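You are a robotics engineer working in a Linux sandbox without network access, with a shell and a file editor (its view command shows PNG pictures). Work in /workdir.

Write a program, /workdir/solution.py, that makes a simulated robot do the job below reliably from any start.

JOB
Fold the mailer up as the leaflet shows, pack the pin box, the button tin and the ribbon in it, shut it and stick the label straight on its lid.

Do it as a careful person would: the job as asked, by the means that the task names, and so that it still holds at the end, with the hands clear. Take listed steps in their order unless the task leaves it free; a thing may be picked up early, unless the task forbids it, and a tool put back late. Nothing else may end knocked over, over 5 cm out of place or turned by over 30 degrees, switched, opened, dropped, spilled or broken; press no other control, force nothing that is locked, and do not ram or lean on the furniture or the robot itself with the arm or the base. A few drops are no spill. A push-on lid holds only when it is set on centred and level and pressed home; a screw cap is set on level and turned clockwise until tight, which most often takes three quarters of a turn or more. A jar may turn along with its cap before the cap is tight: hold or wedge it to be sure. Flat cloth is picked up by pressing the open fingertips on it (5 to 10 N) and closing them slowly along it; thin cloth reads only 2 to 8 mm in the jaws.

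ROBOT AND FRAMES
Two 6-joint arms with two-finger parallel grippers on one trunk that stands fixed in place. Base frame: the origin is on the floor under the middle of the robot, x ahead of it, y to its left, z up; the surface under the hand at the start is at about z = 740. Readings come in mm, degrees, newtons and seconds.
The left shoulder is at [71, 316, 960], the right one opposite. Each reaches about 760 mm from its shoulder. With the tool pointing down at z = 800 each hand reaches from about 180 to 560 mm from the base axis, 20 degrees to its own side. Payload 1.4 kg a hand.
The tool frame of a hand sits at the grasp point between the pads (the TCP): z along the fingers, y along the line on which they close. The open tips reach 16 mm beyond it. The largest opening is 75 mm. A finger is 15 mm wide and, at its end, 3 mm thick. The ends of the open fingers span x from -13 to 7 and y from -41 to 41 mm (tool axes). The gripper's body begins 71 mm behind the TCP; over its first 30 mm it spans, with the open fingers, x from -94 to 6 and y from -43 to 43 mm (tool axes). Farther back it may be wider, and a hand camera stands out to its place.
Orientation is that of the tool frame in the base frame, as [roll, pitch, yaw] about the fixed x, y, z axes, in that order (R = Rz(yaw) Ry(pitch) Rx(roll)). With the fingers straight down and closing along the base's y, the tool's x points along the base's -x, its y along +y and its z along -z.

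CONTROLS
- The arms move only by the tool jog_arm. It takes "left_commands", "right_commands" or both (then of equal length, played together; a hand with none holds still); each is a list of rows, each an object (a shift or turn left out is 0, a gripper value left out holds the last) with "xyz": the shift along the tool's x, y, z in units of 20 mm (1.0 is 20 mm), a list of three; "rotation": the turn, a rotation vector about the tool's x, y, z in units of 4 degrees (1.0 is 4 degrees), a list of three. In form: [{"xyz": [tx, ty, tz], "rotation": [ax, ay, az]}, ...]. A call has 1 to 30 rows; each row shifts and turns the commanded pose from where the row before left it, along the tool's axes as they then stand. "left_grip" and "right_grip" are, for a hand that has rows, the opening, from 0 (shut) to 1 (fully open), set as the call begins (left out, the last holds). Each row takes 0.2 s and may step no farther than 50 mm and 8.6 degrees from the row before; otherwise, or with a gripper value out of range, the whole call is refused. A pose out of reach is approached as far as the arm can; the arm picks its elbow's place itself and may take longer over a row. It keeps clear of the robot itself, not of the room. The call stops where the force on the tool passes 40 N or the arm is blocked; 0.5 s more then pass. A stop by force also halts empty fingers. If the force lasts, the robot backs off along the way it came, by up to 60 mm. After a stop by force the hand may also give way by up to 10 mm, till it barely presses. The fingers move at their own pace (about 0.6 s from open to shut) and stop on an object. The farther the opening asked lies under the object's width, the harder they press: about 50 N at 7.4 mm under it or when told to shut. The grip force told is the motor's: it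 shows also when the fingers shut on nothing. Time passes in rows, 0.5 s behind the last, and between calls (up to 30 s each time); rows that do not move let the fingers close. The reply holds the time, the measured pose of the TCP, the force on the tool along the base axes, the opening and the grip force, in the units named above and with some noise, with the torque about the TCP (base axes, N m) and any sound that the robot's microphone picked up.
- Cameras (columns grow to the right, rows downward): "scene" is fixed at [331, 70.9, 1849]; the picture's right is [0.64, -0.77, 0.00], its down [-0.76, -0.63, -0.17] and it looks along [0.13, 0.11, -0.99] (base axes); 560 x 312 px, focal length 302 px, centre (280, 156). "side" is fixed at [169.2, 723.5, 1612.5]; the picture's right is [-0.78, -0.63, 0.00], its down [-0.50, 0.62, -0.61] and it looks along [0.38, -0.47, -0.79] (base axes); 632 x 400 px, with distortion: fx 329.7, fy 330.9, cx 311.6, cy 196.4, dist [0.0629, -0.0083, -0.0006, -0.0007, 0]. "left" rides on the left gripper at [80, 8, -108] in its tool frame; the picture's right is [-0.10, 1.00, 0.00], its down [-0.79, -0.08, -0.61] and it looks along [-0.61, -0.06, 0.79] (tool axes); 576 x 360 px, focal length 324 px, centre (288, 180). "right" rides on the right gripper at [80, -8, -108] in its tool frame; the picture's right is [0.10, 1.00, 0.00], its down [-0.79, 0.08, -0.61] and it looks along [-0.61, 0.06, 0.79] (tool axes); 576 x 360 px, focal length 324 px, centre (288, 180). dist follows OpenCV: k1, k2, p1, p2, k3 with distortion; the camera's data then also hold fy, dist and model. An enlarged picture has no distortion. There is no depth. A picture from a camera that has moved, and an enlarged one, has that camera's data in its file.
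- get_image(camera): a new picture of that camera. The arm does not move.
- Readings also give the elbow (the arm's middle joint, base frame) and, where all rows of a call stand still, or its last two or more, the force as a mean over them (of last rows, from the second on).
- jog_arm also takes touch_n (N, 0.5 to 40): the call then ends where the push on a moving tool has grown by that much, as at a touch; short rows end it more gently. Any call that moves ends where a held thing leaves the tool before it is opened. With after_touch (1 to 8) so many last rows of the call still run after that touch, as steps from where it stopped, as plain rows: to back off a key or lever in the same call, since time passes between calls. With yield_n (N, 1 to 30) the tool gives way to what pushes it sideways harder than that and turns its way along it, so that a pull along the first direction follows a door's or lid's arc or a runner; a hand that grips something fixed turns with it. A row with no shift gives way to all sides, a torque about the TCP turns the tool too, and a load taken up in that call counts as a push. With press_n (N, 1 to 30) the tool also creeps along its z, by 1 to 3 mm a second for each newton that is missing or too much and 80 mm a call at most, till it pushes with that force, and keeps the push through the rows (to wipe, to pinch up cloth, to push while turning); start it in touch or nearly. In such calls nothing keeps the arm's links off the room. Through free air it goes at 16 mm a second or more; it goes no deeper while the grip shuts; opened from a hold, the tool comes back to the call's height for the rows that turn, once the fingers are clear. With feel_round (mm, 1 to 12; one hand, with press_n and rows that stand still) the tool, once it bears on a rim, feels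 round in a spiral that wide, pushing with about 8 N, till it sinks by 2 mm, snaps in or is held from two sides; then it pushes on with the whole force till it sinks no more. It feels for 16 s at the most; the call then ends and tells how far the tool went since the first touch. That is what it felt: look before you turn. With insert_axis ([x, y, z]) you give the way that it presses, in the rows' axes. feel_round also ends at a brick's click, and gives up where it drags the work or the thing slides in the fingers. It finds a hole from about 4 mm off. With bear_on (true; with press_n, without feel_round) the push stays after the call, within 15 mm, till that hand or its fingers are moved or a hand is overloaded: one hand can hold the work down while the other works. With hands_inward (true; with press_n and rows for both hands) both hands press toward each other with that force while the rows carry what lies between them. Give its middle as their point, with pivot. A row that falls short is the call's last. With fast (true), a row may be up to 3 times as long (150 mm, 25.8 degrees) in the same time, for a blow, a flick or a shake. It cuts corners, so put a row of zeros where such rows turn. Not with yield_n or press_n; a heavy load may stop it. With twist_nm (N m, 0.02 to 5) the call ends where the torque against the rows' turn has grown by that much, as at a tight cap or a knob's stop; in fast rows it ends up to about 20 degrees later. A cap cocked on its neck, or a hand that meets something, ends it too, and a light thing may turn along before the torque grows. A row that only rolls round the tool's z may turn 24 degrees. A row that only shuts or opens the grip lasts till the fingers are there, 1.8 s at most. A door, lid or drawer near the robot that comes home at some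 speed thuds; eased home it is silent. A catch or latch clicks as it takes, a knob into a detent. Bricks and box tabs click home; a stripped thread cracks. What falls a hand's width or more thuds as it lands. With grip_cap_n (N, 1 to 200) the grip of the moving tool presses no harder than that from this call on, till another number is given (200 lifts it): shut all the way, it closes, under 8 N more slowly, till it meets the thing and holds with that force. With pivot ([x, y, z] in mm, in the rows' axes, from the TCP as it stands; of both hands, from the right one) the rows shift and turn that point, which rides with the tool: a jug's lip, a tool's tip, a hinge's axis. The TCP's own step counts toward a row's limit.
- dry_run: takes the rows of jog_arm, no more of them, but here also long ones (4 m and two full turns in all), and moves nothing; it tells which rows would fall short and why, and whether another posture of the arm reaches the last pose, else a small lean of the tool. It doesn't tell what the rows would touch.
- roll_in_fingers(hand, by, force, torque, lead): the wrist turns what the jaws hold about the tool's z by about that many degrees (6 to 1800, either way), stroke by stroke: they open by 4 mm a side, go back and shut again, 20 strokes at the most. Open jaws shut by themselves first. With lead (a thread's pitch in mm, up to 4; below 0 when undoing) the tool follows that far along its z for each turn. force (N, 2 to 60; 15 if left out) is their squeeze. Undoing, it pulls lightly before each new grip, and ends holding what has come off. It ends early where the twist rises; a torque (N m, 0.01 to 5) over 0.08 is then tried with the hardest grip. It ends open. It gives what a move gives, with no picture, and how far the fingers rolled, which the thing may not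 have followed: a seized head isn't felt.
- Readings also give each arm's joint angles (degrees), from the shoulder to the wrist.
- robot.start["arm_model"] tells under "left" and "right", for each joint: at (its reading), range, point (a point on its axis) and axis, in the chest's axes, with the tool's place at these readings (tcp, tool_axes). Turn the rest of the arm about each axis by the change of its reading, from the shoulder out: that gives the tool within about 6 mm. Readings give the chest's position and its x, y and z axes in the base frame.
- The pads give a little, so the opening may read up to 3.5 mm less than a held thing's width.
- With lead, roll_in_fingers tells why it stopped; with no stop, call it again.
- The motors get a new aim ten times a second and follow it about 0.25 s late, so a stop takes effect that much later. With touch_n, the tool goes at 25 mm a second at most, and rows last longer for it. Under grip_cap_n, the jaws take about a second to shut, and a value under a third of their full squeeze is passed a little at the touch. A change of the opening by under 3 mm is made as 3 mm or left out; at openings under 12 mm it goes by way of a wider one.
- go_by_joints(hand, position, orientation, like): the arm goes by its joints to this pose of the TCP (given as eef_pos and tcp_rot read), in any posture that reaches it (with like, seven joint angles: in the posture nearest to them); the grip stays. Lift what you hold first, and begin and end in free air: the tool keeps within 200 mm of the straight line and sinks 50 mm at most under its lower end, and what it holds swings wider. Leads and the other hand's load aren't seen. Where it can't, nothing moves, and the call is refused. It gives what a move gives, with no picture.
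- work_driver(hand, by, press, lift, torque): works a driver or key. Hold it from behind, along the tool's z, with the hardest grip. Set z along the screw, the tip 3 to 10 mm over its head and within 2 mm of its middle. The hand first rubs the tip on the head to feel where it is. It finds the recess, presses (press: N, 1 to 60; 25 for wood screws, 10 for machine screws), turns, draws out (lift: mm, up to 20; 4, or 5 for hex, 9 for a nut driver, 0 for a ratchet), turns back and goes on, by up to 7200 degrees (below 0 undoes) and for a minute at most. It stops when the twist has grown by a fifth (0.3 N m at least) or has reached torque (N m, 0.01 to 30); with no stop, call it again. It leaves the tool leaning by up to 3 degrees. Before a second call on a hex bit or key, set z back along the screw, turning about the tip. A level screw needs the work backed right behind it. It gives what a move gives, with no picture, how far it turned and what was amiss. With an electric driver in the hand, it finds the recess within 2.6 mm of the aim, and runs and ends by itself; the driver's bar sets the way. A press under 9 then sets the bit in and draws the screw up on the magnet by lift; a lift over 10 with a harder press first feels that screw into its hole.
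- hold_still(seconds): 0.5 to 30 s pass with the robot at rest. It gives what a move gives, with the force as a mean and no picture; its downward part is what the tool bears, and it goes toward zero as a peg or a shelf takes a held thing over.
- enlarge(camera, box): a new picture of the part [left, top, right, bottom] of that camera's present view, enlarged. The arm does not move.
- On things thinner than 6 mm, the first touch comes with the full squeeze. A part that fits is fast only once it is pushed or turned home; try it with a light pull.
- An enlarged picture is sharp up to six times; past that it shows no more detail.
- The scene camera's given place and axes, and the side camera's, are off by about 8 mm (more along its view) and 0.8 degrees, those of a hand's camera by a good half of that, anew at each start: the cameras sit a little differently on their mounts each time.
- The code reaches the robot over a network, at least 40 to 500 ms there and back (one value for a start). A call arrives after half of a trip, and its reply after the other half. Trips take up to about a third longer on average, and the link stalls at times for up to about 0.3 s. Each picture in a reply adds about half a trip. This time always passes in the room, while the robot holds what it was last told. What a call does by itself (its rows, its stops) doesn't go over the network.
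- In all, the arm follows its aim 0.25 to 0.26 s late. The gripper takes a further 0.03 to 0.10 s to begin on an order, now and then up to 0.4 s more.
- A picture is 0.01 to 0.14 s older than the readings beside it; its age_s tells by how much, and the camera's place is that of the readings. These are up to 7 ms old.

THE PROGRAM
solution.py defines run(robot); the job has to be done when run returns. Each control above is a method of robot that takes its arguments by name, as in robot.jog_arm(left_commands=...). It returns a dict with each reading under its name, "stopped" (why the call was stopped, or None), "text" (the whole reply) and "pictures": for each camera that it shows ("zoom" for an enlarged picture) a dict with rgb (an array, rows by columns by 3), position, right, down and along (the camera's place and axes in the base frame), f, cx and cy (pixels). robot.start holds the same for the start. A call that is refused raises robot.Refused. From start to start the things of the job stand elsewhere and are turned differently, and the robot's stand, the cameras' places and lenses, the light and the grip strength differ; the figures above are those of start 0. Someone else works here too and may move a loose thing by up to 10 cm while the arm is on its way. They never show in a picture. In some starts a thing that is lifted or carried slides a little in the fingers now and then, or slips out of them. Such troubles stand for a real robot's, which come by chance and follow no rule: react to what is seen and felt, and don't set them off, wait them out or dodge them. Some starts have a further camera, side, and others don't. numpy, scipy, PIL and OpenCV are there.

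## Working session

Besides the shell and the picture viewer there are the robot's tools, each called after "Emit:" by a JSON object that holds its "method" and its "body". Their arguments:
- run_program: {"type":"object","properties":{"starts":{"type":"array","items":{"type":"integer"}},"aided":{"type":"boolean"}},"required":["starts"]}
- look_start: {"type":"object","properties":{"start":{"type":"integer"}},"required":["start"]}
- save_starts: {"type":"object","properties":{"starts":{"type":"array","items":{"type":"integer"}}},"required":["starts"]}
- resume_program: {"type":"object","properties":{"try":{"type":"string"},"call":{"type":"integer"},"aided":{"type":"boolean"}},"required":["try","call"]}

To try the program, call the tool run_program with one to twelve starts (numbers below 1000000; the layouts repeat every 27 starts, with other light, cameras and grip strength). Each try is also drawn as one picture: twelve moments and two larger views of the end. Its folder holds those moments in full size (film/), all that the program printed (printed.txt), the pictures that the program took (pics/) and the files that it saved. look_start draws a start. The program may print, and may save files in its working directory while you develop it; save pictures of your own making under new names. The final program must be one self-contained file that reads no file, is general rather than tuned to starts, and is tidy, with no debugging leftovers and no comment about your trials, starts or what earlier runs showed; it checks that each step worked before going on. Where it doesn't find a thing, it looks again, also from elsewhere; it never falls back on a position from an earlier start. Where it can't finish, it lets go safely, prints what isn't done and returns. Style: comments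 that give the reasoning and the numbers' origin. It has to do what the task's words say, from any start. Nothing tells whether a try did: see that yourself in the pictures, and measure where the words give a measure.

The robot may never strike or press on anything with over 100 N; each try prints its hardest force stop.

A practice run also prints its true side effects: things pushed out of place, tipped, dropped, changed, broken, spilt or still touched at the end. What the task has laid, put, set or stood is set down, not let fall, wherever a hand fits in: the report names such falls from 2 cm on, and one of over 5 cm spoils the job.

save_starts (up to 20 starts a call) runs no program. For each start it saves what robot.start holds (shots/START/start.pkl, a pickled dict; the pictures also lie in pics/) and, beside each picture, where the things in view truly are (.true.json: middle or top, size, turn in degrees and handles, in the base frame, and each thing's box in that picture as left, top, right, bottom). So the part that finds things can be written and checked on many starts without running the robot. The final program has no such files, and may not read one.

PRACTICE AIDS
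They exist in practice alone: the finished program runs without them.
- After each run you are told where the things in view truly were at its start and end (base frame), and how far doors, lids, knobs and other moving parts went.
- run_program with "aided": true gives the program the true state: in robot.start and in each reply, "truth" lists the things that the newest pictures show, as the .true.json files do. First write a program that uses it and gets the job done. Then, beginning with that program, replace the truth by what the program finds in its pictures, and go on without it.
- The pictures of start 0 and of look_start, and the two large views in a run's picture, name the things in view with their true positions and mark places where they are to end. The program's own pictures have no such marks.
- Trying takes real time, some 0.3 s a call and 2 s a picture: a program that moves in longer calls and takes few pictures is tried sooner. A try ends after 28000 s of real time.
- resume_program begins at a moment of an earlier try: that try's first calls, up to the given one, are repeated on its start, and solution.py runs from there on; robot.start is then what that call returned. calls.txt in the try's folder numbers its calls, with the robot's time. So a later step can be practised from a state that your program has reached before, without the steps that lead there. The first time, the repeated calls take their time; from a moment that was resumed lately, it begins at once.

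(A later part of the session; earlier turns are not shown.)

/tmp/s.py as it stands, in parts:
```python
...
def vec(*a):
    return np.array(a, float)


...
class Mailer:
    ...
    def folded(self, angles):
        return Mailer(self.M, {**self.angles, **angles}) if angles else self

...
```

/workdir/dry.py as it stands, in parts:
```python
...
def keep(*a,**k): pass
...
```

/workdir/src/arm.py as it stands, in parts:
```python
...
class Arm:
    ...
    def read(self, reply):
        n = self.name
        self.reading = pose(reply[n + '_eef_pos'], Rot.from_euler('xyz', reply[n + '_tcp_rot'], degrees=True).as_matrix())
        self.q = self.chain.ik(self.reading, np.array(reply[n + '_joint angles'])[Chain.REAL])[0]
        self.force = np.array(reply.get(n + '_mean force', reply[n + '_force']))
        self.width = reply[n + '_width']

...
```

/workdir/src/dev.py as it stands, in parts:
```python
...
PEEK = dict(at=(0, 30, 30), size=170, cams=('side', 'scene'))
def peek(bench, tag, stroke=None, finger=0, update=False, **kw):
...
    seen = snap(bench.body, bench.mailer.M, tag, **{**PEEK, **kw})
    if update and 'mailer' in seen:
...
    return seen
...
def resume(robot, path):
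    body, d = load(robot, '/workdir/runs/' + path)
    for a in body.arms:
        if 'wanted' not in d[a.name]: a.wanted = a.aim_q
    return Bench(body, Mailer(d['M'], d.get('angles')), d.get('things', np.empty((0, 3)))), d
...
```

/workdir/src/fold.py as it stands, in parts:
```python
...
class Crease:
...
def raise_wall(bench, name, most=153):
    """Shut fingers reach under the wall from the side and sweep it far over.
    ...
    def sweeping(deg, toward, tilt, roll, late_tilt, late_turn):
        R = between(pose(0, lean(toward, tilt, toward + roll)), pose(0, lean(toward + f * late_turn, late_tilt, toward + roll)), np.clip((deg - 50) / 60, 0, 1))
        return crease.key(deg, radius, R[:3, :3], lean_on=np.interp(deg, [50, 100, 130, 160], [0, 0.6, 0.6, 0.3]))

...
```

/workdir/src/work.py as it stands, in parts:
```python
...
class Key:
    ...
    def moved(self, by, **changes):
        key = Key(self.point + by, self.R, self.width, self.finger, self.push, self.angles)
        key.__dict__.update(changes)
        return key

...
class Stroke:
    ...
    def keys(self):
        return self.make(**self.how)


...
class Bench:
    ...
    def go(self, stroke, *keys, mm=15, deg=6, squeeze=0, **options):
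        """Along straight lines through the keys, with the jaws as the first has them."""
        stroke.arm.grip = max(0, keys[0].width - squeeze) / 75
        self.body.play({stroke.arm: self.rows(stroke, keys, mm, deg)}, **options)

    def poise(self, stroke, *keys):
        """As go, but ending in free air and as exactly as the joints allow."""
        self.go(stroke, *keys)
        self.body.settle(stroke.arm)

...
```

```bash
cd /workdir && cat src/fold.py src/dev.py exp.py dry.py ex.py t.py v.py b.sh lib.py
```

```text
# ---------------------------------------------------------------------------------------------- folding

SIDES = {1: 'right', -1: 'left'}
SPRING = 0.025          # N mm with which a crease pushes back, per mm of its length and degree past where it rests


def way(deg):
    return vec(cos(deg), sin(deg), 0)


def finger_toward(R, direction):
    return int(np.sign(R[:, 1] @ direction))


class Crease:
    """A panel's crease in a stroke's frame, at the place `along` it (u or v of the flat blank).

    A finger that comes from the side reaches `depth` mm past the panel's side edge."""

    def __init__(self, mailer, name, side, along, depth=0):
        panel, flip = PANELS[name], vec(side, 1, 1)
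        F = inv(mailer.M) @ mailer.frames[panel.parent]
        self.name, self.rest, self.spring, self.depth = name, mailer.angles[name], SPRING * panel.length, depth
        self.point = flip * apply(F, panel.hinge + flip * np.abs(panel.axis) * along)
        self.flat, self.up = flip * (F[:3, :3] @ panel.out), flip * F[:3, 2]

    def outward(self, deg):
        return cos(deg) * self.flat + sin(deg) * self.up

    def standoff(self, deg, R):
        """From the middle of the card to between the tips of shut fingers that touch it."""
        x, y, z = self.outward(deg + 90) @ R
        return CARD / 2 + max(max(6 * x, np.interp(back, FINGER_BACK, FINGER_HEEL) * x) + np.interp(back, FINGER_BACK, FINGER_THICK) * abs(y) - back * z
                              for back in (0, self.depth))

    def key(self, deg, radius, R, lean_on=0.0):
        """Shut fingers hold the panel at this angle. A crease gives way by half of what it is bent beyond 10 degrees."""
        force = self.spring * max(0, deg - max(self.rest, (deg - 10) / 2)) / radius
        point = self.point + radius * self.outward(deg) - self.standoff(deg, R) * self.outward(deg + 90)
        return Key(point, R, 0, 0, force * (self.outward(deg + 90) - lean_on * self.outward(deg)), {self.name: max(deg, self.rest)})

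    def polar(self, point, R):
        """Angle of the panel and radius that fingertips at point stand for."""
        a, b = (point - self.point) @ self.flat, (point - self.point) @ self.up
        deg, radius = wrap(heading((a, b)) - 90) + 90, np.hypot(a, b)
        return deg + np.degrees(self.standoff(deg + 8, R) / radius), radius


def holding(u, v, toward, tilt, roll=0, width=0, force=20, during=({},)):
    """The fingertips press on the card, while the creases pass through the angles of during."""
    R = lean(toward, tilt, toward + roll)
    down = Key((u, v, CARD + 6 * abs(R[2, 0]) + 3 * abs(R[2, 1])), R, width)
    keys = [down.back(45).moved(10 * Z), down.moved(8 * Z), down]
    return keys + [down.moved(0, push=-force * Z, angles=angles) for angles in during] + [keys[0].moved(0, angles=during[-1])]


def hold(bench, stroke, alone=False):
    keys = stroke.keys
    bench.begin(stroke, alone)
    bench.poise(stroke, keys[1])
    bench.go(stroke, *keys[2:4], mm=4)


def let_go(bench, stroke):
    bench.go(stroke, *stroke.keys[2::-1])


def slide(bench, goal):
    """Press on an outer wall and take the blank along: the pads grip card twice as well as the table does."""
    D = inv(bench.mailer.M) @ goal

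    def make(toward, tilt, u):
        keys = holding(u, 0, toward, tilt, width=75, force=10)[:4]
        start = pose(keys[3].point, keys[3].R)
        way_there = (D @ start - start)[:3, 3]
        drag = keys[3].push + 4.5 * way_there / max(np.linalg.norm(way_there), 10)
        carried = [Key(T[:3, 3], T[:3, :3], 75, push=drag) for T in (between(start, D @ start, t) for t in (0, 0.5, 1))]
        return keys + carried + [Key(apply(D, key.point), D[:3, :3] @ key.R, 75, push=key.push) for key in keys[::-1]]

    headings = {base + off: abs(off) / 10 for base in (0, 180) for off in (0, -20, 20, -40, 40)}
    stroke = bench.choose(variants(bench.body.arms, make, (), side=1, toward=headings, tilt=around(0, 15, 1, 2), u={124: 0, -124: 0}), 'slide the blank')
    hold(bench, stroke, alone=True)
    bench.go(stroke, *stroke.keys[4:], mm=12, deg=5)
    bench.mailer = Mailer(goal, bench.mailer.angles)


def crack(bench, arm, name, edge, v):
    """Lift the edge (at u = edge) of a small flat panel off the table, where nothing can get under it.

    One fingertip presses on the card behind the crease and the other stands on the table at the edge. The jaws close,
    but not so far that the first could slide over the crease, and the hand tips about it. A third of that stays."""
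    length = edge - PANELS[name].at
    span = min(length + 10, 64)

    def make(camera, deg, tilt):
        R = turn(Y, 3) @ lean(camera, tilt, camera)
        pivot, inner = vec(edge - span, v, CARD + 6 * sin(abs(tilt))), finger_toward(R, -X)
        down = Key(pivot - 7 * X, R, span + 11, inner)
        tipped = [Key(pivot - 2 * X, turn(Y, -a) @ R, span, inner, -20 * Z, {name: a}) for a in np.linspace(0, deg, 4)]
        return [down.moved(45 * Z), down.moved(5 * Z), down.moved(0, push=-3 * Z)] + tipped + [tipped[-1].back(25).moved(25 * Z, width=75)]

    stroke = bench.choose(variants([arm], make, [name], camera={-90: 0, 90: 0}, deg=around(48, 8, 3, 0, 2), tilt=around(0, 6, 2, 2, 3)), 'lift the ' + name)
    _, near, down, *tipped, away = stroke.keys
    bench.begin(stroke, alone=True)
    bench.poise(stroke, near)
    bench.go(stroke, down, mm=2)
    bench.go(stroke, *[tipped[0].moved(0, push=down.push)] * 2, grip_cap_n=13)
    bench.go(stroke, tipped[0])
    bench.go(stroke, tipped[0], *tipped, deg=12, mm=40, squeeze=span - length + 5, fast=True)
    peek(bench, 'tipped', stroke, down.finger)
    bench.go(stroke, tipped[-1].moved(0, width=75, push=0 * Z), away, grip_cap_n=200)
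    bench.mailer = bench.mailer.folded({name: 17})


def floor_holders(bench, arm, v, during):
    return variants([arm], lambda **how: holding(during=during, force=24, **how), (), v=around(v, 12, 1, 1), u=around(40, 35, 1, 1),
                    toward=around(-20, 20, 2, 1), tilt=around(30, 12, 1, 2), roll=around(-45, 45, 1, 1, 0.3))


def wall_and_ears(name):
    return [name, 'lid'] + [f'{side} {part}' for side in SIDES.values() for part in (name.replace('wall', 'ear'), 'lid wing')]


def lift_wall(bench, arm, name):
    """The lower finger of the open hand slides along under the raised ear, on under the wall, and lifts that."""
    f = PANELS[name].out[1]
    crease, radius = Crease(bench.mailer, name, arm.side, 80), 44

    def make(toward, tilt, roll):
        R = lean(toward, tilt, toward - 90)
        under = Key(crease.point + radius * crease.flat + 1.3 * Z, R, 75, finger_toward(R, -Z))
        keys = [under.moved(62 * X + 35 * Z), under.moved(58 * X + 3 * Z), under.moved(25 * X + 2 * Z), under.moved(14 * X), under.moved(-4 * X, push=-2 * X)]
        for deg in (30, 60, 90):
            lifted = crease.key(deg, radius, R)
            keys.append(lifted.moved(0, R=turn(f * X, roll * deg / 90) @ R, width=75, finger=under.finger))
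        return keys + [keys[-3].moved(5 * Z + by * vec(60, 0, 20), push=0 * Z, angles={name: 40}) for by in (0, 1)]

    strokes = variants([arm], make, wall_and_ears(name), toward=around(0, 10, 2, 2), tilt=around(66, 4, 2, 0, 2), roll=around(30, 10, 0 if f > 0 else 3, 1, 0.5))
    stroke, holder = bench.choose_pair(strokes, lambda _: floor_holders(bench, bench.body.other(arm), 0, [{name: 0}, {name: 90}]), 'lift the ' + name)
    keys = stroke.keys
    bench.begin(stroke, alone=True)
    hold(bench, holder)
    bench.poise(stroke, keys[1])
    for k in keys[2:5]:
        bench.go(stroke, k, mm=8); peek(bench, f'in {k.point}', stroke, k.finger)
    for fx in (4, 6, 8):
        bench.go(stroke, k.moved(0, push=-fx * X)); peek(bench, f'in {fx}', stroke, k.finger)
        if bench.fingertip(stroke, k.finger)[0] < 83: break
    force = 1
    for deg in range(15, 91, 10):
        for rep in range(2):
            n = crease.outward(deg + 90)
            key = crease.key(deg, radius, k.R).moved(0, R=turn(f * X, stroke.how['roll'] * deg / 90) @ k.R, width=75, finger=k.finger, push=force * n)
            bench.go(stroke, key)
            force = min(14, bench.mailer.M[:3, :3].T @ arm.felt @ n)
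        peek(bench, f'{deg} {key.point} N {force:.1f}', stroke, k.finger)
    bench.go(stroke, *keys[-2:])
    let_go(bench, holder)
    bench.mailer = bench.mailer.folded({name: 40})


def raise_wall(bench, name, most=153):
    """Shut fingers reach under the wall from the side and sweep it far over.

    The other hand holds the floor till the wall leans so far that pressing on it keeps the mailer in place."""
    f = PANELS[name].out[1]
    crease, radius, until = Crease(bench.mailer, name, 1, 82, depth=10), 52, 122

    def sweeping(deg, toward, tilt, roll, late_tilt, late_turn):
        R = between(pose(0, lean(toward, tilt, toward + roll)), pose(0, lean(toward + f * late_turn, late_tilt, toward + roll)), np.clip((deg - 50) / 60, 0, 1))
        return crease.key(deg, radius, R[:3, :3], lean_on=np.interp(deg, [50, 100, 130, 160], [0, 0.6, 0.6, 0.3]))

    def make(**how):
        under = sweeping(crease.rest - 12, **how)
        under.point[2] = max(under.point[2], 6)
        keys = [under.moved(60 * X + 20 * Z), under.moved(40 * X + 8 * Z), under] + [sweeping(deg, **how) for deg in np.linspace(crease.rest + 10, most, 5)]
        return keys + [key.moved(0, angles={name: 90}) for key in (sweeping(75, **how), sweeping(75, **how).back(70))]

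    strokes = variants(bench.body.arms, make, wall_and_ears(name), toward=around(0, 12, 2, 2), tilt=around(57, 5, 1, 0), roll=around(-90, 15, 0, 1),
                       late_tilt=around(45, 12, 1, 1, 0.5), late_turn=around(15, 15, 1, 1, 0.5))
    during = [{name: deg} for deg in np.linspace(crease.rest, most, 5)]
    stroke, holder = bench.choose_pair(strokes, lambda stroke: variants([bench.body.other(stroke.arm)], lambda **how: holding(v=0, width=75, force=24, during=during, **how), (),
                                                                        u=around(172, 12, 0, 2), toward=around(0, 15, 2, 1), tilt=around(36, 12, 3, 0)), 'raise the ' + name)
    keys = stroke.keys
    bench.begin(stroke, alone=True)
    hold(bench, holder)
    bench.poise(stroke, keys[1])
    bench.go(stroke, keys[2], mm=8); peek(bench, f'in {keys[2].point}', stroke)
    last = crease.rest
    for stop in (60, 90, 122, most):
        bench.go(stroke, *[sweeping(deg, **stroke.how) for deg in np.linspace(last, stop, 5)[1:]]); last = stop
        peek(bench, f'at {stop} est {np.array(crease.polar(bench.fingertip(stroke), sweeping(stop, **stroke.how).R))}', stroke)
    bench.body.wait(6); peek(bench, 'held', stroke)
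    crease.rest = 0.63 * (most - 10)
    bench.go(stroke, *[sweeping(deg, **stroke.how) for deg in np.linspace(most, 75, 8)], keys[-1])
    let_go(bench, holder)
    bench.mailer = bench.mailer.folded({name: crease.rest})

import pickle, os, sys
DIGITS = 0
np.set_printoptions(suppress=True, precision=1, linewidth=200)
class Counting:
    def __init__(self, robot): self.r, self.n, self.start, self.Refused = robot, 0, robot.start, robot.Refused
    def __getattr__(self, k):
        f = getattr(self.r, k)
        def g(**kw):
            self.n += 1
            self.last = f(**kw)
            if k in ('jog_arm', 'hold_still', 'go_by_joints'):
                for l in self.last['text'].splitlines():
                    if not (l.startswith(('time', 'chest', 'stops so')) or 'joints allow' in l or any(l.split(':')[0].endswith(e) for e in ('eef_pos', 'tcp_rot', 'force', 'moment', 'width', 'angles', 'elbow'))): print(f'   ({self.n})', l[:250])
            return self.last
        return g
def save(body, tag, **kw):
    r = body.robot; body.wait(); body.robot = None
    pickle.dump(dict(body=body.__dict__ and {k: v for k, v in body.__dict__.items() if k not in ('left', 'right', 'arms')}, left=body.left.__dict__ | {'chain': body.left.chain.__dict__}, right=body.right.__dict__ | {'chain': body.right.chain.__dict__}, n=r.n, start=r.start, **kw), open(f'{tag}.pkl', 'wb'))
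    body.robot = r
    print('SAVED', tag, 'call', r.n)
def load(robot, path):
    d = pickle.load(open(path, 'rb'))
    r = Counting(robot); r.n = d['n']; r.start = d['start']
    body = Body(r); body.__dict__.update(d['body']); body.robot = r
    for a in body.arms:
        ch = a.chain; ch.__dict__.update(d[a.name]['chain']); a.__dict__.update(d[a.name]); a.chain = ch
    return body, d
SHORT = {'front wall': 'F', 'back wall': 'B', 'lid': 'LID', 'tuck flap': 'T', 'right front ear': 'rfe', 'left front ear': 'lfe', 'right back ear': 'rbe', 'left back ear': 'lbe', 'right outer wall': 'RO', 'left outer wall': 'LO', 'right wall top': 'RT', 'left wall top': 'LT', 'right inner wall': 'RI', 'left inner wall': 'LI', 'right lid wing': 'rw', 'left lid wing': 'lw'}
def snap(body, M, tag='', at=(0, 30, 30), size=170, cams=('side',)):
    r = body.robot; seen = {}; ns = []
    for cam in cams:
        if cam in ('left', 'right'):
            rep = r.get_image(camera=cam)
        else:
            pic = Picture(r.start['pictures'][cam]); p = apply(M, at)
            c = pic.pixels(p); s = size * pic.f / np.linalg.norm(p - pic.T[:3, 3]); k = pic.size[0] / pic.size[1]
            rep = r.enlarge(camera=cam, box=[int(v) for v in np.clip([c[0] - s * k, c[1] - s, c[0] + s * k, c[1] + s], 0, np.tile(pic.size, 2))])
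        ns.append(r.n)
        for p in rep.get('pictures', {}).values(): cv2.imwrite(f's{ns[0]:03d}_{cam}.jpg', p['rgb'][..., ::-1])
        for t in rep.get('truth', []): seen[t['name']] = t
    s = ' '.join(f"{v}={seen['mailer ' + k]['now']:.{DIGITS}f}" for k, v in SHORT.items() if 'mailer ' + k in seen and abs(seen['mailer ' + k]['now']) >= .5)
    if 'mailer' in seen:
        m = seen['mailer']; e = inv(M) @ CORR @ true_M(seen); s += f" | M {e[0, 3]:.1f} {e[1, 3]:.1f} {heading(e[:, 0]):.1f}" + (f" tilt {m['tilt']}" if m['tilt'] else '')
    print(f'[{ns[0]}] {tag}: {s}', body.heard); body.heard = ''
    return seen
def say(a, M, tag=''):
    print('   ', tag, a.name, 'now', apply(inv(M), a.now[:3, 3]), 'aim', apply(inv(M), a.aim[:3, 3]), 'F', M[:3, :3].T @ a.force, 'w', a.width, 'q', a.q.round())
def true_M(seen):
    a = seen['mailer']; ang = {k: seen['mailer ' + k]['now'] for k in SHORT if 'mailer ' + k in seen}
    def known(k): return k == 'floor' or (k in ang and known(PANELS[k].parent))
    ks = [k for k in ang if known(PANELS[k].parent)]; m = Mailer(np.eye(4), ang)
    def res(x):
        M = on_table(*x); out = [x - vec(*a['centre'][:2], a['yaw'])]
        for k in ks:
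            F = M @ m.frames[PANELS[k].parent]; e = apply(inv(F), seen['mailer ' + k]['pivot']) - PANELS[k].hinge
            out.append([e @ PANELS[k].out] + ([e @ PANELS[k].axis] if 'ear' not in k and 'wing' not in k else []))
        return np.concatenate(out)
    return on_table(*least_squares(res, vec(*a['centre'][:2], a['yaw']), loss='soft_l1').x)
def note(what, *strokes):
    for s in strokes: print('  *', what, s.arm.name, s.how, {k: round(v) for k, v in s.why.items() if v < 15})
PEEK = dict(at=(0, 30, 30), size=170, cams=('side', 'scene'))
def peek(bench, tag, stroke=None, finger=0, update=False, **kw):
    if stroke: tag += f' tip {bench.fingertip(stroke, finger)} w {stroke.arm.width} f {bench.mailer.M[:3, :3].T @ stroke.arm.felt * vec(stroke.side, 1, 1)}'
    seen = snap(bench.body, bench.mailer.M, tag, **{**PEEK, **kw})
    if update and 'mailer' in seen:
        bench.mailer = Mailer(CORR @ true_M(seen), {**bench.mailer.angles, **{k: seen['mailer ' + k]['now'] for k in SHORT if 'mailer ' + k in seen}})
    return seen
def block(T, size):
    g = [np.linspace(-s / 2, s / 2, int(s / 15) + 2) for s in size[:2]] + [np.linspace(0, size[2], int(size[2] / 15) + 2)]
    p = np.array(list(itertools.product(*g)))
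    return apply(T, p[(np.abs(p[:, 0]) == size[0] / 2) | (np.abs(p[:, 1]) == size[1] / 2) | (p[:, 2] == size[2])])
def resume(robot, path):
    body, d = load(robot, '/workdir/runs/' + path)
    for a in body.arms:
        if 'wanted' not in d[a.name]: a.wanted = a.aim_q
    return Bench(body, Mailer(d['M'], d.get('angles')), d.get('things', np.empty((0, 3)))), d
def keep(bench, tag, **kw):
    save(bench.body, tag, M=bench.mailer.M, angles=bench.mailer.angles, things=bench.things, **kw)
CORR = on_table(343.8, -8, -85.61) @ inv(on_table(342.1, -5, -85.69))
def run(robot):
    bench, d = resume(robot, '038_start2/a.pkl'); L, R = arms = bench.body.arms
    PEEK.update(at=(80, 70, 20), size=70, cams=('side',))
    lift_wall(bench, R, 'back wall')
    peek(bench, 'lifted', update=True)
    keep(bench, 'b')
import sys,io,contextlib,os
src=open('/workdir/solution.py').read(); exec(compile(src,'solution.py','exec'))
import pickle
os.makedirs('/tmp/dry',exist_ok=True); os.chdir('/tmp/dry')
class Fake:
    Refused=Exception
    def __init__(s): s.start=None; s.b=None; s.T={}
    def rep(s):
        r={'stopped':None,'text':'','time':0}
        for a in s.b.arms:
            T=a.chain.fk(a.aim_q);a.wanted=a.aim_q;n=a.name
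            r.update({n+'_eef_pos':T[:3,3],n+'_tcp_rot':Rot.from_matrix(T[:3,:3]).as_euler('xyz',degrees=True),n+'_joint angles':np.insert(a.aim_q,2,0),n+'_force':np.zeros(3),n+'_moment':np.zeros(3),n+'_width':a.grip*75})
        return r
    def jog_arm(s,**k): return s.rep()
    def hold_still(s,**k): return s.rep()
    def enlarge(s,**k): return {}
    def get_image(s,**k): return {}
f=Fake(); _load=load
_row=Arm.row; worst={}
def row(a,q,*x):
    S=Shape(a,q[:6],a.grip*75); o=f.b.other(a); p,r=S.points()
    for k,v in (('trunk',S.from_trunk()),('arm',S.from_arm(Shape(o,o.aim_q,o.grip*75))),('table',(p[:,2]-r)[np.linalg.norm(p-S.T[:3,3],axis=1)>55].min()-TABLE)):
        if v<4: worst[k]=min(worst.get(k,99),round(v))
    return _row(a,q,*x)
Arm.row=row
def load(r,p):
    b,d=_load(r,p); f.b=b; return b,d
import collections
def snap(*a,**k):
    if worst: print('TIGHT before',a[2],worst,file=sys.stderr); worst.clear()
    return collections.defaultdict(lambda:{'now':0})
import time; t0=time.time()
def keep(*a,**k): pass
if 1: run(f)
else:
    with contextlib.redirect_stdout(io.StringIO()): run(f)
print('dry ok',round(time.time()-t0,1),'s')
from lib import *
class NoRobot:
    start=pickle.load(open('/workdir/shots/2/start.pkl','rb'))
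def mk(x=360,y=0,yaw=-90,**ang):
    inv_={v:k for k,v in SHORT.items()}
    return Bench(Body(NoRobot),Mailer(on_table(x,y,yaw),{inv_[k]:v for k,v in ang.items()}),np.empty((0,3)))
def explore(bench,arm,make,touch=(),beside=(),n=250,side=None,top=3,**ranges):
    rng=np.random.default_rng(1); lo,hi=np.array(list(ranges.values()),float).T; res=[]
    def ev(x,least):
        s=Stroke(arm,side or arm.side,make,dict(zip(ranges,x)),0,touch); v=bench.examine(s,least)
        if v>=least and beside:
            s.why['arm']=min(a.from_arm(b)-8 for a in s.shapes for b in beside); v=min(v,s.why['arm'])
        return (v if v>=least else v-100),x,s
    res=sorted([ev(rng.uniform(lo,hi),-25) for _ in range(n)],key=lambda r:-r[0])[:top]; out=[]
    for r in res:
        for k in range(n//3):
            c=ev(np.clip(r[1]+rng.normal(size=len(lo))*(hi-lo)*.07,lo,hi),r[0])
            if c[0]>r[0]: r=c
        print(round(r[0]),{k:round(v) for k,v in r[2].how.items()},{k:round(v) for k,v in r[2].why.items() if v<r[0]+6}); out.append(r)
    return max(out,key=lambda r:r[0])[2]
from ex import *
b=mk(B=30); L,R=b.body.arms
for u in (130,150,170):
  explore(b,L,lambda **h:holding(u=u,v=0,width=75,during=[{'back wall':a} for a in (80,95,110,125,140,153)],force=24,**h),top=2,n=100,toward=(-130,60),tilt=(-20,38))
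# python3 v.py RUN(prefix or 'last') cams(comma) cols scale n1 n2 ...  -> m1.png
import sys,glob,os,subprocess
run,cams,cols,scale,*ns=sys.argv[1:]
d=sorted(glob.glob('/workdir/runs/*'))[-1] if run=='last' else sorted(glob.glob(f'/workdir/runs/{run}*'))[0]
fs=[]
for c in cams.split(','):
    fs+= [f for n in ns for f in glob.glob(f'{d}/s{int(n):03d}_{c}.jpg')] if ns else sorted(glob.glob(f'{d}/s*_{c}.jpg'))
if os.path.exists('/workdir/m1.png'): os.remove('/workdir/m1.png')
subprocess.run(['python3','/workdir/mont.py','/workdir/m1.png',cols,scale]+fs); print(len(fs))
cd /workdir; cat src/base.py src/arm.py src/shape.py src/see.py src/box.py src/plan.py src/cal.py src/work.py src/fold.py src/dev.py exp.py > solution.py; python3 -m py_compile solution.py
import re
_s=open('/workdir/solution.py').read()
exec(compile(_s,'solution.py','exec'))
```

```bash
cd /workdir && cat src/see.py src/cal.py; ls runs | tail -5; ls start0/pics
```

```text
# ---------------------------------------------------------------------------------------------- pictures

TABLE = 740.0
CARD = 3.0


class Picture:
    def __init__(self, data):
        self.rgb, self.f, self.centre = data['rgb'], data['f'], vec(data['cx'], data['cy'])
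        R = Rot.from_matrix(np.column_stack([data['right'], data['down'], data['along']])).as_matrix()
        self.T = pose(data['position'], R)
        self.size = vec(*self.rgb.shape[1::-1])

    def pixels(self, pts):
        p = apply(inv(self.T), pts)
        return self.centre + self.f * p[..., :2] / np.maximum(p[..., 2:], 1)

    def rays(self, px):
        px = np.asarray(px, float)
        return np.concatenate([(px - self.centre) / self.f, np.ones(px.shape[:-1] + (1,))], -1)

    def on_level(self, px, z):
        d = self.rays(px) @ self.T[:3, :3].T
        return self.T[:3, 3] + d * (z - self.T[2, 3]) / np.minimum(d[..., 2:], -0.02)

    def tealness(self):
        """Over 0.2 on the card, under -0.1 on the wood, in light and in shadow."""
        im = cv2.GaussianBlur(self.rgb.astype(np.float32), (0, 0), 0.7)
        return ((im[..., 1] + im[..., 2]) / 2 - im[..., 0]) / (im.mean(2) + 15), im

    def card_edges(self):
        """Points (to a fraction of a pixel) where card borders on wood: there the red is half way up."""
        t, im = self.tealness()
        k = np.ones((5, 5), np.uint8)
        near = (cv2.dilate(np.uint8(t > 0.2), k) & cv2.dilate(np.uint8((t < -0.05) & (im.mean(2) > 70)), k)) > 0
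        hi, lo = cv2.dilate(im[..., 0], k), cv2.erode(im[..., 0], k)
        s, out = im[..., 0] - (hi + lo) / 2, []
        for dy, dx in ((0, 1), (1, 0)):
            cut = np.s_[:s.shape[0] - dy, :s.shape[1] - dx]
            a, b = s[cut], s[dy:, dx:]
            y, x = np.nonzero((a * b < 0) & near[cut] & (np.abs(a - b) > 0.12 * (hi - lo)[cut]))
            w = a[y, x] / (a[y, x] - b[y, x])
            out.append(np.c_[x + dx * w + 0.5, y + dy * w + 0.5])
        return np.vstack(out)


# ---------------------------------------------------------------------------------------------- the blank
# The mailer's frame: origin on the table under the middle of the floor panel, x (u) to the right along the long
# side, y (v) toward the lid, z up. The cut was measured from pictures of the flat blank, in mm.

def quarter(cu, cv, r, a0, a1):
    return [(cu + r * cos(a), cv + r * sin(a)) for a in np.linspace(a0, a1, 7)]


def mirrored(half):
    return half + [(-u, v) for u, v in half[::-1]]


EAR = [(90.5, 52.3), (131, 52.9), (134.6, 56.6), (134.6, 92.2), (110, 106.6), (90.5, 107.9)]
WING = [(82.6, 112.8), (97.7, 116.6), (109.3, 124), (122.6, 137.3), (133.8, 152.8), (133.8, 179.7), (82.6, 197.4)]
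FLAP = [(77.3, 205)] + quarter(55.3, 237, 22, 0, 90)
FRONT = quarter(0, -110, 10, 90, 0) + [(90.5, -110)]
SIDE = [(90.5, 49.6), (155, 50.4), (155, 46.3), (220.2, 43.2)]
OUTLINE = mirrored(FRONT + [(u, -v) for u, v in EAR[::-1] + SIDE] + SIDE[::-1] + EAR + [(90.5, 110.5), (82.6, 110.5)]
                   + WING + [(82.6, 205)] + FLAP)
SLOT = [(84.3, -11), (89.3, -11), (89.3, 11), (84.3, 11)]


class Blank:
    """Signed distance from the flat blank's outline, and fits of pictures to it."""
    FINE, CORNER = 3, vec(320, 200)

    def __init__(self):
        mask = np.zeros((560 * self.FINE, 640 * self.FINE), np.uint8)
        for shape, value in ((OUTLINE, 1), (SLOT, 0), ([(-u, v) for u, v in SLOT], 0)):
            cv2.fillPoly(mask, [np.int32((np.array(shape) + self.CORNER) * self.FINE * 16 + 0.5)], value, shift=4)
        inside, outside = (cv2.distanceTransform(m, cv2.DIST_L2, cv2.DIST_MASK_PRECISE) for m in (mask, 1 - mask))
        self.field = cv2.GaussianBlur(outside - inside + 0.5, (0, 0), 1) / self.FINE

    def distance(self, pts):
        return ndimage.map_coordinates(self.field, ((pts[:, :2] + self.CORNER) * self.FINE).T[::-1], output=float, order=1, mode='nearest')

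    def misfit(self, camera, rays):
        """How far edge rays pass the outline (of the card's top or bottom face), in mm as seen from 250 mm."""
        d, o = rays @ camera[:3, :3].T, camera[:3, 3]
        reach = [(z - o[2]) / np.minimum(d[:, 2:], -0.05) for z in (CARD, 0)]
        return np.minimum(*[self.distance(o + d * t) for t in reach]) * 250 / reach[0][:, 0]

    def find(self, pic):
        """The blank's pose from a picture that shows most of it, and the share of edge points that agree."""
        n, parts, stats, _ = cv2.connectedComponentsWithStats(np.uint8(pic.tealness()[0] > 0.2))
        edges = pic.card_edges()
        if n < 2 or len(edges) < 50:
            return None, 0
        card = np.uint8(parts == 1 + np.argmax(stats[1:, 4]))
        edges = edges[cv2.dilate(card, np.ones((7, 7), np.uint8))[tuple(np.int32(edges).T[::-1])] > 0]
        pts = pic.on_level(edges, TABLE + CARD)[::max(1, len(edges) // 400)]
        middle = pic.on_level(np.argwhere(card)[::5, ::-1] + 0.5, TABLE + CARD).mean(0)
        best = None
        for yaw in range(0, 360, 20):
            x = np.r_[(middle - turn(Z, yaw) @ vec(0, 55, 0))[:2], yaw]      # the area's middle is at v = 55
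            for scale in (15, 3):
                fit = least_squares(lambda x: self.distance(apply(inv(on_table(*x)), pts)), x, loss='cauchy', f_scale=scale, max_nfev=20)
                x = fit.x
            if best is None or fit.cost < best.cost:
                best = fit
        return on_table(*best.x), np.mean(np.abs(best.fun) < 4)

    def place_camera(self, camera, rays):
        """The camera pose (in the mailer's frame) near the given one that fits best, and the share that agrees."""
        x = np.zeros(6)
        for scale in (12, 4, 1.5, 0.5):
            x = least_squares(lambda x: np.r_[self.misfit(camera @ nudge(x), rays), x * vec(1, 1, 1, 3, 3, 3) * scale / 40],
                              x, loss='cauchy', f_scale=scale, x_scale=[4, 4, 4, 1, 1, 1], max_nfev=25).x
        return camera @ nudge(x), np.abs(self.misfit(camera @ nudge(x), rays)) < 1


def on_table(x, y, yaw):
    return pose(vec(x, y, TABLE), turn(Z, yaw))


# ---------------------------------------------------------------------------------------------- calibration

TIP_CORNERS = np.array([[5.3, -39, 15.5], [5.3, 39, 15.5]])     # of the open fingers, toward the camera; tool axes


def fingertips(pics, mount):
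    """Where the two open fingertips show. They alone stay dark in all pictures of a hand."""
    green = np.percentile([p.rgb[..., 1] for p in pics], 80, axis=0).astype(np.float32)
    c = apply(inv(mount), TIP_CORNERS)
    out = []
    for x, y in np.int32(pics[0].centre + pics[0].f * c[:, :2] / c[:, 2:]):
        cut = cv2.resize(green[y - 40:y + 50, x - 45:x + 45], None, fx=4, fy=4, interpolation=cv2.INTER_CUBIC)
        level = (np.percentile(cut, 2) + np.median(cut[:80])) / 2
        n, parts, stats, _ = cv2.connectedComponentsWithStats(np.uint8(cut < level))
        if n < 2:
            return None
        rows, cols = np.nonzero(parts == 1 + np.argmax(stats[1:, 4]))
        top = rows < rows.min() + 8
        out.append([x - 45 + (cols[top].mean() + 0.5) / 4, y - 40 + (rows[top].mean() + 0.5) / 4])
    return np.array(out)


def adjust(blank, views, M):
    """Fit the blank's pose and each arm's motor zeros and camera mount to views {arm: pictures of the flat blank}."""
    seen, tips = {}, {}
    for arm, pics in views.items():
        tips[arm], seen[arm] = fingertips(pics, arm.mount), []
        for pic in pics:
            rays = pic.rays(pic.card_edges())
            rays = rays[::max(1, len(rays) // 350)]
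            if len(rays) < 100:
                continue
            camera, good = blank.place_camera(inv(M) @ pic.T, rays)
            if good.mean() > 0.6:
                # What the view tells about its camera's pose, as a weight; play in the joints limits it.
                J = np.array([blank.misfit(camera @ nudge(e), rays[good]) - blank.misfit(camera @ nudge(-e), rays[good])
                              for e in 0.1 * np.eye(6)]).T / 0.2 / 0.6
                spread = np.linalg.inv(J.T @ J + 1e-4 * np.eye(6)) + np.diag(vec(0.5, 0.5, 0.5, 0.12, 0.12, 0.12) ** 2)
                seen[arm].append((pic.q + FLEX * arm.chain.weight(pic.q), inv(camera), np.linalg.cholesky(np.linalg.inv(spread)).T))
        if len(seen[arm]) < 4:
            return None
    # Expected sizes of the errors, from the robot's description: motor zeros in degrees, then the mount.
    usual = vec(1, 0.7, 0.7, 1, 2.5, 1.5, 5, 5, 8, 0.5, 0.5, 0.5)

    def unpack(x):
        return M @ pose([x[0], x[1], 0], turn(Z, x[2])), x[3:].reshape(-1, 12) * usual

    def residuals(x):
        blank_pose, errors = unpack(x)
        out = [x[3:]]
        for (arm, views_of_arm), e in zip(seen.items(), errors):
            mount = arm.mount @ nudge(e[6:])
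            for q, camera, weight in views_of_arm:
                D = camera @ inv(blank_pose) @ arm.chain.fk(q + e[:6]) @ mount
                out.append(weight @ np.r_[D[:3, 3], np.degrees(cv2.Rodrigues(D[:3, :3])[0].ravel())])
            if tips[arm] is not None:
                c, pic = apply(inv(mount), TIP_CORNERS), views[arm][0]
                out.append((pic.centre + pic.f * c[:, :2] / c[:, 2:] - tips[arm]).ravel() / 0.4)
        return np.concatenate(out)

    fit = least_squares(residuals, np.zeros(3 + 12 * len(seen)))
    fit = least_squares(residuals, fit.x, loss='soft_l1', f_scale=2.5)
    M, errors = unpack(fit.x)
    return M, errors, np.sqrt(np.mean(fit.fun ** 2))


def rest_pose(arm):
    """High and to its own side, where the arm hides little of the table."""
    return pose(vec(200, -arm.side * 470, 1000), axes(-Z, x=-X))


def rest(body, *arms):
    for arm in arms:
        body.rise(arm, 170)
    body.play({arm: body.swing(arm, rest_pose(arm)) for arm in arms})


HAND = np.array([[95, 0, -135], [-98, 65, -62], [-98, -65, -62], [6, 65, -62], [6, -65, -62], [0, 41, 0], [0, -41, 0]])


def view_poses(arm, M, count):
    """Poses over the blank that show much of its outline, with the joints as unlike as can be."""
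    rng, found = np.random.default_rng(0), []
    for _ in range(4000):
        T = pose(apply(M, rng.uniform([-130, -110, 80], [130, 110, 170])),
                 turn(Z, rng.uniform(-180, 180)) @ turn(np.r_[rng.normal(size=2), 0], rng.uniform(0, 48)) @ axes(-Z, x=-X))
        eye, sight = apply(T, [80, 0, -124]), T[:3, :3] @ vec(-0.45, 0, 0.89)
        hit = apply(inv(M), eye + sight * (TABLE - eye[2]) / sight[2])
        if sight[2] > -0.6 or np.hypot(hit[0], hit[1] - 40) > 100 or eye[2] < TABLE + 210 or apply(T, HAND[:5])[:, 2].min() < 860:
            continue
        q, left = arm.solve(T)
        if left < 0.5 and arm.room(q) > 6:
            found.append((q, T))
            if len(found) == 80:
                break
    if len(found) < count:
        raise Trouble(f'the {arm.name} hand cannot get a view of the blank')
    qs = np.array([q for q, _ in found]) / vec(15, 15, 25, 20, 20, 60)
    chosen = [0]
    while len(chosen) < count:
        chosen.append(np.argmax(np.linalg.norm(qs[:, None] - qs[chosen], axis=2).min(1)))
    return [found[i][1] for i in sorted(chosen, key=lambda i: qs[i, 5])]


def calibrate(body, blank):
    """The readings are degrees off, the scene camera by centimetres. The flat blank is a known target for both."""
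    rest(body, *body.arms)
    M, share = blank.find(body.look('scene'))
    views = {}
    for arm in body.arms:
        views[arm] = []
        for T in view_poses(arm, M, 9):
            body.fly(arm, T)
            body.wait()
            views[arm].append(body.look(arm.name))
        rest(body, arm)
    M, errors, rms = adjust(blank, views, M)
    for arm, e in zip(views, errors):
        arm.offset, arm.mount = arm.offset + e[:6], arm.mount @ nudge(e[6:])
    print('calibrated', M[:2, 3].round(1), round(heading(M[:, 0]), 1), round(rms, 2), errors.round(1))
    return M
035_start2
036_start2
037_start2
038_start2
039_start2
000_left.json
000_left.png
000_right.json
000_right.png
000_scene.json
000_scene.png
000_side.json
000_side.png
```

View /workdir/start0/pics/000_side.png

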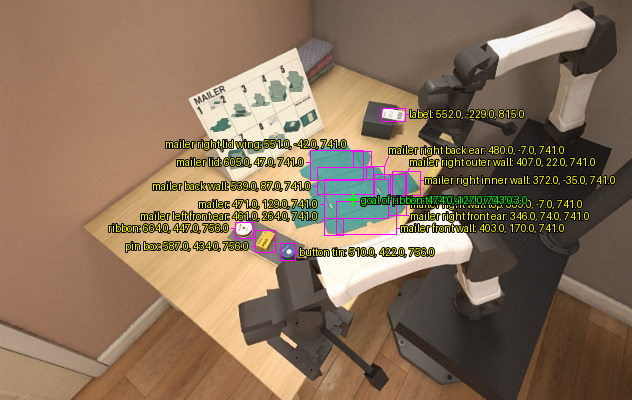

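```bash
cd /workdir && cat runs/039_start2/printed.txt; ls runs/039_start2 | head -50; cat runs/038_start2/printed.txt
```

```text
  * lift the back wall right {'toward': -10, 'tilt': 66, 'roll': 30} {'things': 13, 'table': 12, 'card': 12, 'touched': 10}
  * lift the back wall left {'v': -12, 'u': 40, 'toward': -20, 'tilt': 42, 'roll': 0} {'card': 11}
[109] in [105.   93.    4.8] tip [105.8  92.7   3.6] w 74.6 f [ 0.1 -0.8 -0.3]: rbe=22 | M 0.6 0.3 0.1 
[111] in [94.  93.   2.8] tip [98.8 92.4  1.4] w 74.6 f [-2.3  0.5 -0.6]: rbe=24 | M 0.5 0.3 0.1 
[113] in [76.  93.   2.8] tip [88.1 96.7  1.3] w 74.6 f [-7.3  0.3 -2. ]: B=6 rbe=26 | M 0.1 1.2 0.7 
[115] in 4 tip [87.4 96.6  0.9] w 74.6 f [-8.9  0.4 -1.7]: B=6 rbe=26 | M -0.1 1.3 0.8 
[117] in 6 tip [83.2 97.7  1.5] w 74.9 f [-8.3 -0.6 -0.8]: B=8 rbe=27 | M -0.6 2.1 1.2 
[119] in 8 tip [82.2 97.4  1.2] w 74.9 f [-9.6 -0.8 -0.4]: B=9 rbe=27 | M -0.8 2.1 1.4 
[122] 15 [80.  93.   7.5] N 1.1 tip [82.8 99.   2.3] w 74.6 f [ 0.2 -2.   0.6]: B=9 rbe=25 | M -0.8 2.1 1.4 
[125] 25 [80.  91.6 14.3] N 6.4 tip [85.4 95.5  3.3] w 74.9 f [ 0.5 -3.   5.7]: B=9 rbe=27 | M -0.8 2.1 1.4 
[128] 35 [80.  89.1 21. ] N 9.9 tip [88.1 89.9 10. ] w 74.9 f [-1.6 -5.3  8.4]: B=20 rbe=29 | M 0.2 0.2 0.3 
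[131] 45 [80.  85.4 27.3] N 10.3 tip [89.6 83.3 18.4] w 74.9 f [-3.6 -6.   8.6]: B=36 rbe=30 | M 0.5 -0.9 -0.4 
[134] 55 [80.  80.6 33.1] N 8.5 tip [89.9 76.7 24.7] w 74.9 f [-4.4 -6.6  5.3]: B=48 rbe=28 | M 0.9 -2.0 -0.9 
[137] 65 [80.  74.7 38.1] N 5.4 tip [89.9 71.2 29.6] w 74.9 f [-5.  -5.2  1.5]: B=59 rbe=27 | M 0.8 -1.9 -1.0 
[140] 75 [80.  67.8 42. ] N 5.0 tip [90.3 68.8 31.4] w 74.9 f [-3.8 -5.1  0.4]: B=62 rbe=28 | M 0.9 -2.8 -1.4 
[143] 85 [80.  60.2 44.7] N 6.2 tip [90.4 61.2 34.9] w 74.9 f [-3.3 -6.2  0.4]: B=75 rbe=27 | M 1.1 -3.0 -1.6 
[146] lifted: rbe=16 | M 1.6 -2.0 -1.5 
SAVED b call 147
b.pkl
calls.txt
film
film.png
pics
printed.txt
s109_side.jpg
s111_side.jpg
s113_side.jpg
s115_side.jpg
s117_side.jpg
s119_side.jpg
s122_side.jpg
s125_side.jpg
s128_side.jpg
s131_side.jpg
s134_side.jpg
s137_side.jpg
s140_side.jpg
s143_side.jpg
s146_side.jpg
solution.py
  * slide the blank left {'toward': 180, 'tilt': 0, 'u': -124} {}
[71] slid:  | M -0.7 -5.4 0.7 
  * lift the right back ear right {'camera': -90, 'deg': 32, 'tilt': 6} {'reach': 12}
[86] tipped tip [87.2 78.1  4.9] w 41.6: rbe=33 | M -2.7 -0.8 0.4 
[89] cracked: rbe=14 | M -3.4 -0.9 0.2 
SAVED a call 91
  * lift the back wall right {'toward': -10, 'tilt': 66, 'roll': 30} {'table': 12, 'card': 12, 'things': 13, 'touched': 10}
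  * lift the back wall left {'v': -12, 'u': 40, 'toward': -20, 'tilt': 42, 'roll': 0} {'card': 11}
[109] in [105.   93.    4.8] tip [106.4  90.1   3.1] w 74.6: rbe=21 | M 0.6 0.3 0.1 
[112] in [94.  93.   2.8] tip [99.4 92.1  1.1] w 74.6: rbe=24 | M 0.6 0.3 0.1 
[115] in [76.  93.   2.8] tip [89.  96.1  1.1] w 74.6: B=5 rbe=26 | M 0.0 1.0 0.6 
[118] in [80.  90.5 17.7] tip [91.6 94.5  6.4] w 74.9: B=10 rbe=27 | M 0.3 0.9 0.4 
[121] in [80.  77.8 35.7] tip [99.1 79.4 13.7] w 74.9: B=20 rbe=29 | M 3.0 -5.7 -3.5 
[124] in [80.  56.6 45.5] tip [105.2  63.3  21.8] w 74.9: B=33 rbe=29 | M 4.1 -11.9 -7.1 
[127] in [80.  90.5 22.7] tip [88.7 74.1  2.2] w 74.9: B=17 rbe=23 rw=-1 | M 3.1 -9.3 -5.5 
[130] in [140.   90.5  42.7] tip [141.3  88.8  40.2] w 74.6: B=10 rbe=15 rw=-1 | M 3.1 -9.0 -5.3 
[133] lifted: rbe=15 | M 3.9 -7.3 -5.5 tilt 10 
SAVED b call 135
  * raise the back wall left {'toward': 0, 'tilt': 57, 'roll': -90, 'late_tilt': 57, 'late_turn': 15} {'touched': 0}
  * raise the back wall right {'u': 184, 'toward': 0, 'tilt': 36} {'card': 12}
[152] in [ 82.  100.7  14.9] tip [ 82.3 100.7  14.7] w 0.0: B=10 rbe=15 | M 0.0 -0.9 0.1 
[155] at 60 est [68.9 46.8] tip [78.9 75.2 40.2] w 0.0: B=10 rbe=15 | M 0.1 -0.9 0.1 
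[158] at 90 est [116.2  45.6] tip [81.4 36.1 45.2] w 0.0: B=10 rbe=15 | M 0.0 -0.9 0.1 
[161] at 122 est [162.5  44.2] tip [92.4  8.3 18.7] w 0.0: rbe=15 | M -0.0 -0.9 0.1 
[164] at 153 est [183.2  47.6] tip [91.4  1.5  4.5] w 0.0: rbe=15 | M -0.0 -0.9 0.1 
[167] held tip [91.5  1.4  4.6] w 0.0: rbe=15 | M -0.0 -0.9 0.1 
[171] raised: rbe=15 | M -0.1 -0.1 0.0 tilt 10 
SAVED c call 173
```

```bash
cd /workdir && python3 - <<'E'
import re
s=open('src/work.py').read()
s=s.replace('''    def poise(self, stroke, *keys):''','''    def urge(self, stroke, *keys, most=14, **options):
        """As go, against card that pushes back: what the push lacked at one key is added at the next."""
        last = keys[0].push
        for key in keys[1:]:
            push = key.push + self.felt(stroke) - last
            self.go(stroke, key.moved(0, push=push * min(1, most / np.linalg.norm(push))), **options)
            last = key.push

    def felt(self, stroke):
        return stroke.arm.felt @ self.mailer.M[:3, :3] * vec(stroke.side, 1, 1)

    def poise(self, stroke, *keys):''')
open('src/work.py','w').write(s)
s=open('src/fold.py').read()
s=s.replace('''    for stop in (60, 90, 122, most):
        bench.go(stroke, *[sweeping(deg, **stroke.how) for deg in np.linspace(last, stop, 5)[1:]]); last = stop''','''    last -= 12
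    for stop in (60, 90, 122, 140, most, most):
        bench.urge(stroke, *[sweeping(deg, **stroke.how) for deg in np.linspace(last, stop, 4)]); last = stop''')
open('src/fold.py','w').write(s)
E
cat > exp.py <<'E'
def run(robot):
    bench, d = resume(robot, '039_start2/b.pkl'); L, R = arms = bench.body.arms
    bench.mailer = bench.mailer.folded({'back wall': 34})
    PEEK.update(at=(0, 30, 50), size=150, cams=('side', 'scene'))
    raise_wall(bench, 'back wall')
    peek(bench, 'raised', update=True)
    keep(bench, 'c')
E
sh b.sh && python3 dry.py
```

```text
  * raise the back wall left {'toward': 0, 'tilt': 57, 'roll': -90, 'late_tilt': 57, 'late_turn': 15} {'touched': 0}
  * raise the back wall right {'u': 184, 'toward': 0, 'tilt': 36} {'card': 11}
dry ok 3.6 ssolution.py:997: RuntimeWarning: divide by zero encountered in scalar divide
  self.go(stroke, key.moved(0, push=push * min(1, most / np.linalg.norm(push))), **options)
```

Emit:
{"method": "resume_program", "body": {"try": "039_start2", "call": 147, "aided": true}}

```text
start 2: the program ran to its end; ended at 315 s after 56 calls; force stops 0; side effects: mailer left dust is still touched; picture: runs/040_start2/film.png
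truly, at the start (base frame, mm): mailer middle [342.0, -5.0, 741.0], turned -86.0 degrees; pin box middle [394.0, 351.0, 756.0], turned 142.0 degrees; mailer inside top [346.0, -5.0, 743.0], turned -86.0 degrees; button tin middle [448.0, 407.0, 756.0], turned 124.0 degrees; ribbon middle [339.0, 294.0, 756.0], turned 156.0 degrees; label middle [576.0, -270.0, 815.0], turned -113.0 degrees; mailer front wall middle [263.0, -11.0, 741.0], turned to 0.0 degrees (shut 90.0, open 0.0); mailer right front ear middle [273.0, -122.0, 741.0], turned to -0.0 degrees (shut 90.0, open 0.0); mailer right outer wall middle [351.0, -129.0, 741.0], turned to -0.0 degrees (shut 90.0, open 0.0); mailer left front ear middle [256.0, 100.0, 741.0], turned to -0.0 degrees (shut 90.0, open 0.0); mailer back wall middle [422.0, 1.0, 741.0], turned to -0.0 degrees (shut 90.0, open 0.0); mailer right wall top middle [354.0, -162.0, 741.0], turned to -0.0 degrees (shut 90.0, open 0.0); mailer left outer wall middle [333.0, 119.0, 741.0], turned to -0.0 degrees (shut 90.0, open 0.0); mailer right back ear middle [428.0, -110.0, 741.0], turned to 0.0 degrees (shut 90.0, open 0.0); mailer right inner wall middle [356.0, -195.0, 741.0], turned to -0.0 degrees (shut 90.0, open 0.0); mailer left wall top middle [330.0, 153.0, 741.0], turned to -0.0 degrees (shut 90.0, open 0.0)
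truly, at the end (base frame, mm): mailer middle [317.0, -8.0, 754.0], turned -82.0 degrees; pin box middle [394.0, 351.0, 756.0], turned 142.0 degrees; mailer inside top [321.0, -8.0, 755.0], turned -82.0 degrees; button tin middle [448.0, 407.0, 756.0], turned 124.0 degrees; ribbon middle [339.0, 294.0, 756.0], turned 156.0 degrees; label middle [576.0, -270.0, 815.0], turned -113.0 degrees; mailer left lid wing middle [434.0, 106.0, 834.0], turned to -3.1 degrees (shut 90.0, open 0.0); mailer right inner wall middle [344.0, -197.0, 742.0], turned to 1.4 degrees (shut 90.0, open 0.0); mailer right wall top middle [340.0, -164.0, 742.0], turned to 1.3 degrees (shut 90.0, open 0.0); mailer left back ear middle [370.0, 109.0, 786.0], turned to 9.6 degrees (shut 90.0, open 0.0); mailer right outer wall middle [335.0, -130.0, 743.0], turned to 2.8 degrees (shut 90.0, open 0.0); mailer right back ear middle [400.0, -110.0, 767.0], turned to 15.8 degrees (shut 90.0, open 0.0); mailer right front ear middle [256.0, -129.0, 743.0], turned to 1.4 degrees (shut 90.0, open 0.0); mailer lid middle [448.0, 4.0, 824.0], turned to -0.2 degrees (shut 90.0, open 0.0); mailer left wall top middle [295.0, 147.0, 769.0], turned to 0.1 degrees (shut 90.0, open 0.0); mailer left outer wall middle [300.0, 114.0, 766.0], turned to -0.4 degrees (shut 90.0, open 0.0)
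truly, parts that move: mailer front wall turns from 90 (shut) to 0 (open) degrees: 0 at the start, 0 to 0 on the way, 0 at the end; mailer right front ear turns from 90 (shut) to 0 (open) degrees: -0 at the start, -0 to 3.2 on the way, 1.4 at the end; mailer right outer wall turns from 90 (shut) to 0 (open) degrees: -0 at the start, -0 to 5.3 on the way, 2.8 at the end; mailer left front ear turns from 90 (shut) to 0 (open) degrees: -0 at the start, -0 to 0.1 on the way, 0.1 at the end; mailer back wall turns from 90 (shut) to 0 (open) degrees: -0 at the start, -0 to 74.9 on the way, 43.7 at the end; mailer right wall top turns from 90 (shut) to 0 (open) degrees: -0 at the start, -0.3 to 3.8 on the way, 1.3 at the end; mailer left outer wall turns from 90 (shut) to 0 (open) degrees: -0 at the start, -0.4 to 0.1 on the way, -0.4 at the end; mailer right back ear turns from 90 (shut) to 0 (open) degrees: 0 at the start, 0 to 29.7 on the way, 15.8 at the end
  * raise the back wall left {'toward': 0, 'tilt': 57, 'roll': -90, 'late_tilt': 57, 'late_turn': 15} {'touched': 0}
  * raise the back wall right {'u': 184, 'toward': 0, 'tilt': 36} {'card': 11}
[164] in [ 82.  101.8   9.6] tip [ 84.4 103.    9.6] w 0.0 f [-1.  -0.2 -0.8]: B=34 rbe=16 lbe=0 | M 0.1 -0.0 -0.0 
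[169] at 60 est [63.4 47.6] tip [81.7 79.7 37.9] w 0.0 f [-2.3 -1.6 -0.2]: B=60 rfe=2 rbe=16 lbe=11 RO=2 lw=-1 | M 0.2 -0.2 0.0 tilt 2 
[174] at 90 est [83.  48.1] tip [80.8 62.3 47.7] w 0.0 f [ 0.6 -5.2 -1.6]: B=73 rfe=2 rbe=16 lbe=4 RO=3 lw=-3 | M 0.3 -3.6 0.9 tilt 4 
[179] at 122 est [141.5  48.6] tip [86.3 15.1 36.3] w 0.0 f [-0.3 -4.9 -1.2]: B=48 rbe=16 lbe=16 RO=5 RT=4 RI=3 lw=-4 | M 5.5 -26.4 7.1 tilt 11 
[184] at 140 est [140.8  51.2] tip [81.2 13.5 38.4] w 0.0 f [-0.1 -0.6  0.5]: B=48 rbe=16 lbe=16 RO=5 RT=4 RI=3 lw=-4 | M 5.6 -26.6 7.3 tilt 12 
[189] at 153 est [150.1  45.3] tip [81.6 12.7 28.7] w 0.0 f [-0.2 -2.  -0.6]: B=48 rfe=2 rbe=16 lbe=21 RO=5 RT=3 RI=3 lw=-4 | M 4.1 -26.9 7.4 tilt 10 
[194] at 153 est [155.7  49.1] tip [82.2  6.5 26. ] w 0.0 f [ 1.4 -5.6  0.2]: B=44 rfe=2 rbe=16 lbe=22 RO=5 RT=2 RI=2 lw=-4 | M 5.1 -31.8 8.6 tilt 10 
[197] held tip [82.6  3.8 26.2] w 0.0 f [ 0.9 -4.9  0.1]: B=44 rfe=2 rbe=16 lbe=22 RO=5 RT=3 RI=2 lw=-4 | M 5.1 -32.3 8.8 tilt 10 
[201] raised: rfe=1 rbe=16 lbe=10 RO=3 RT=1 RI=2 lw=-3 | M 3.7 -32.6 8.8 tilt 6 
SAVED c call 203
```

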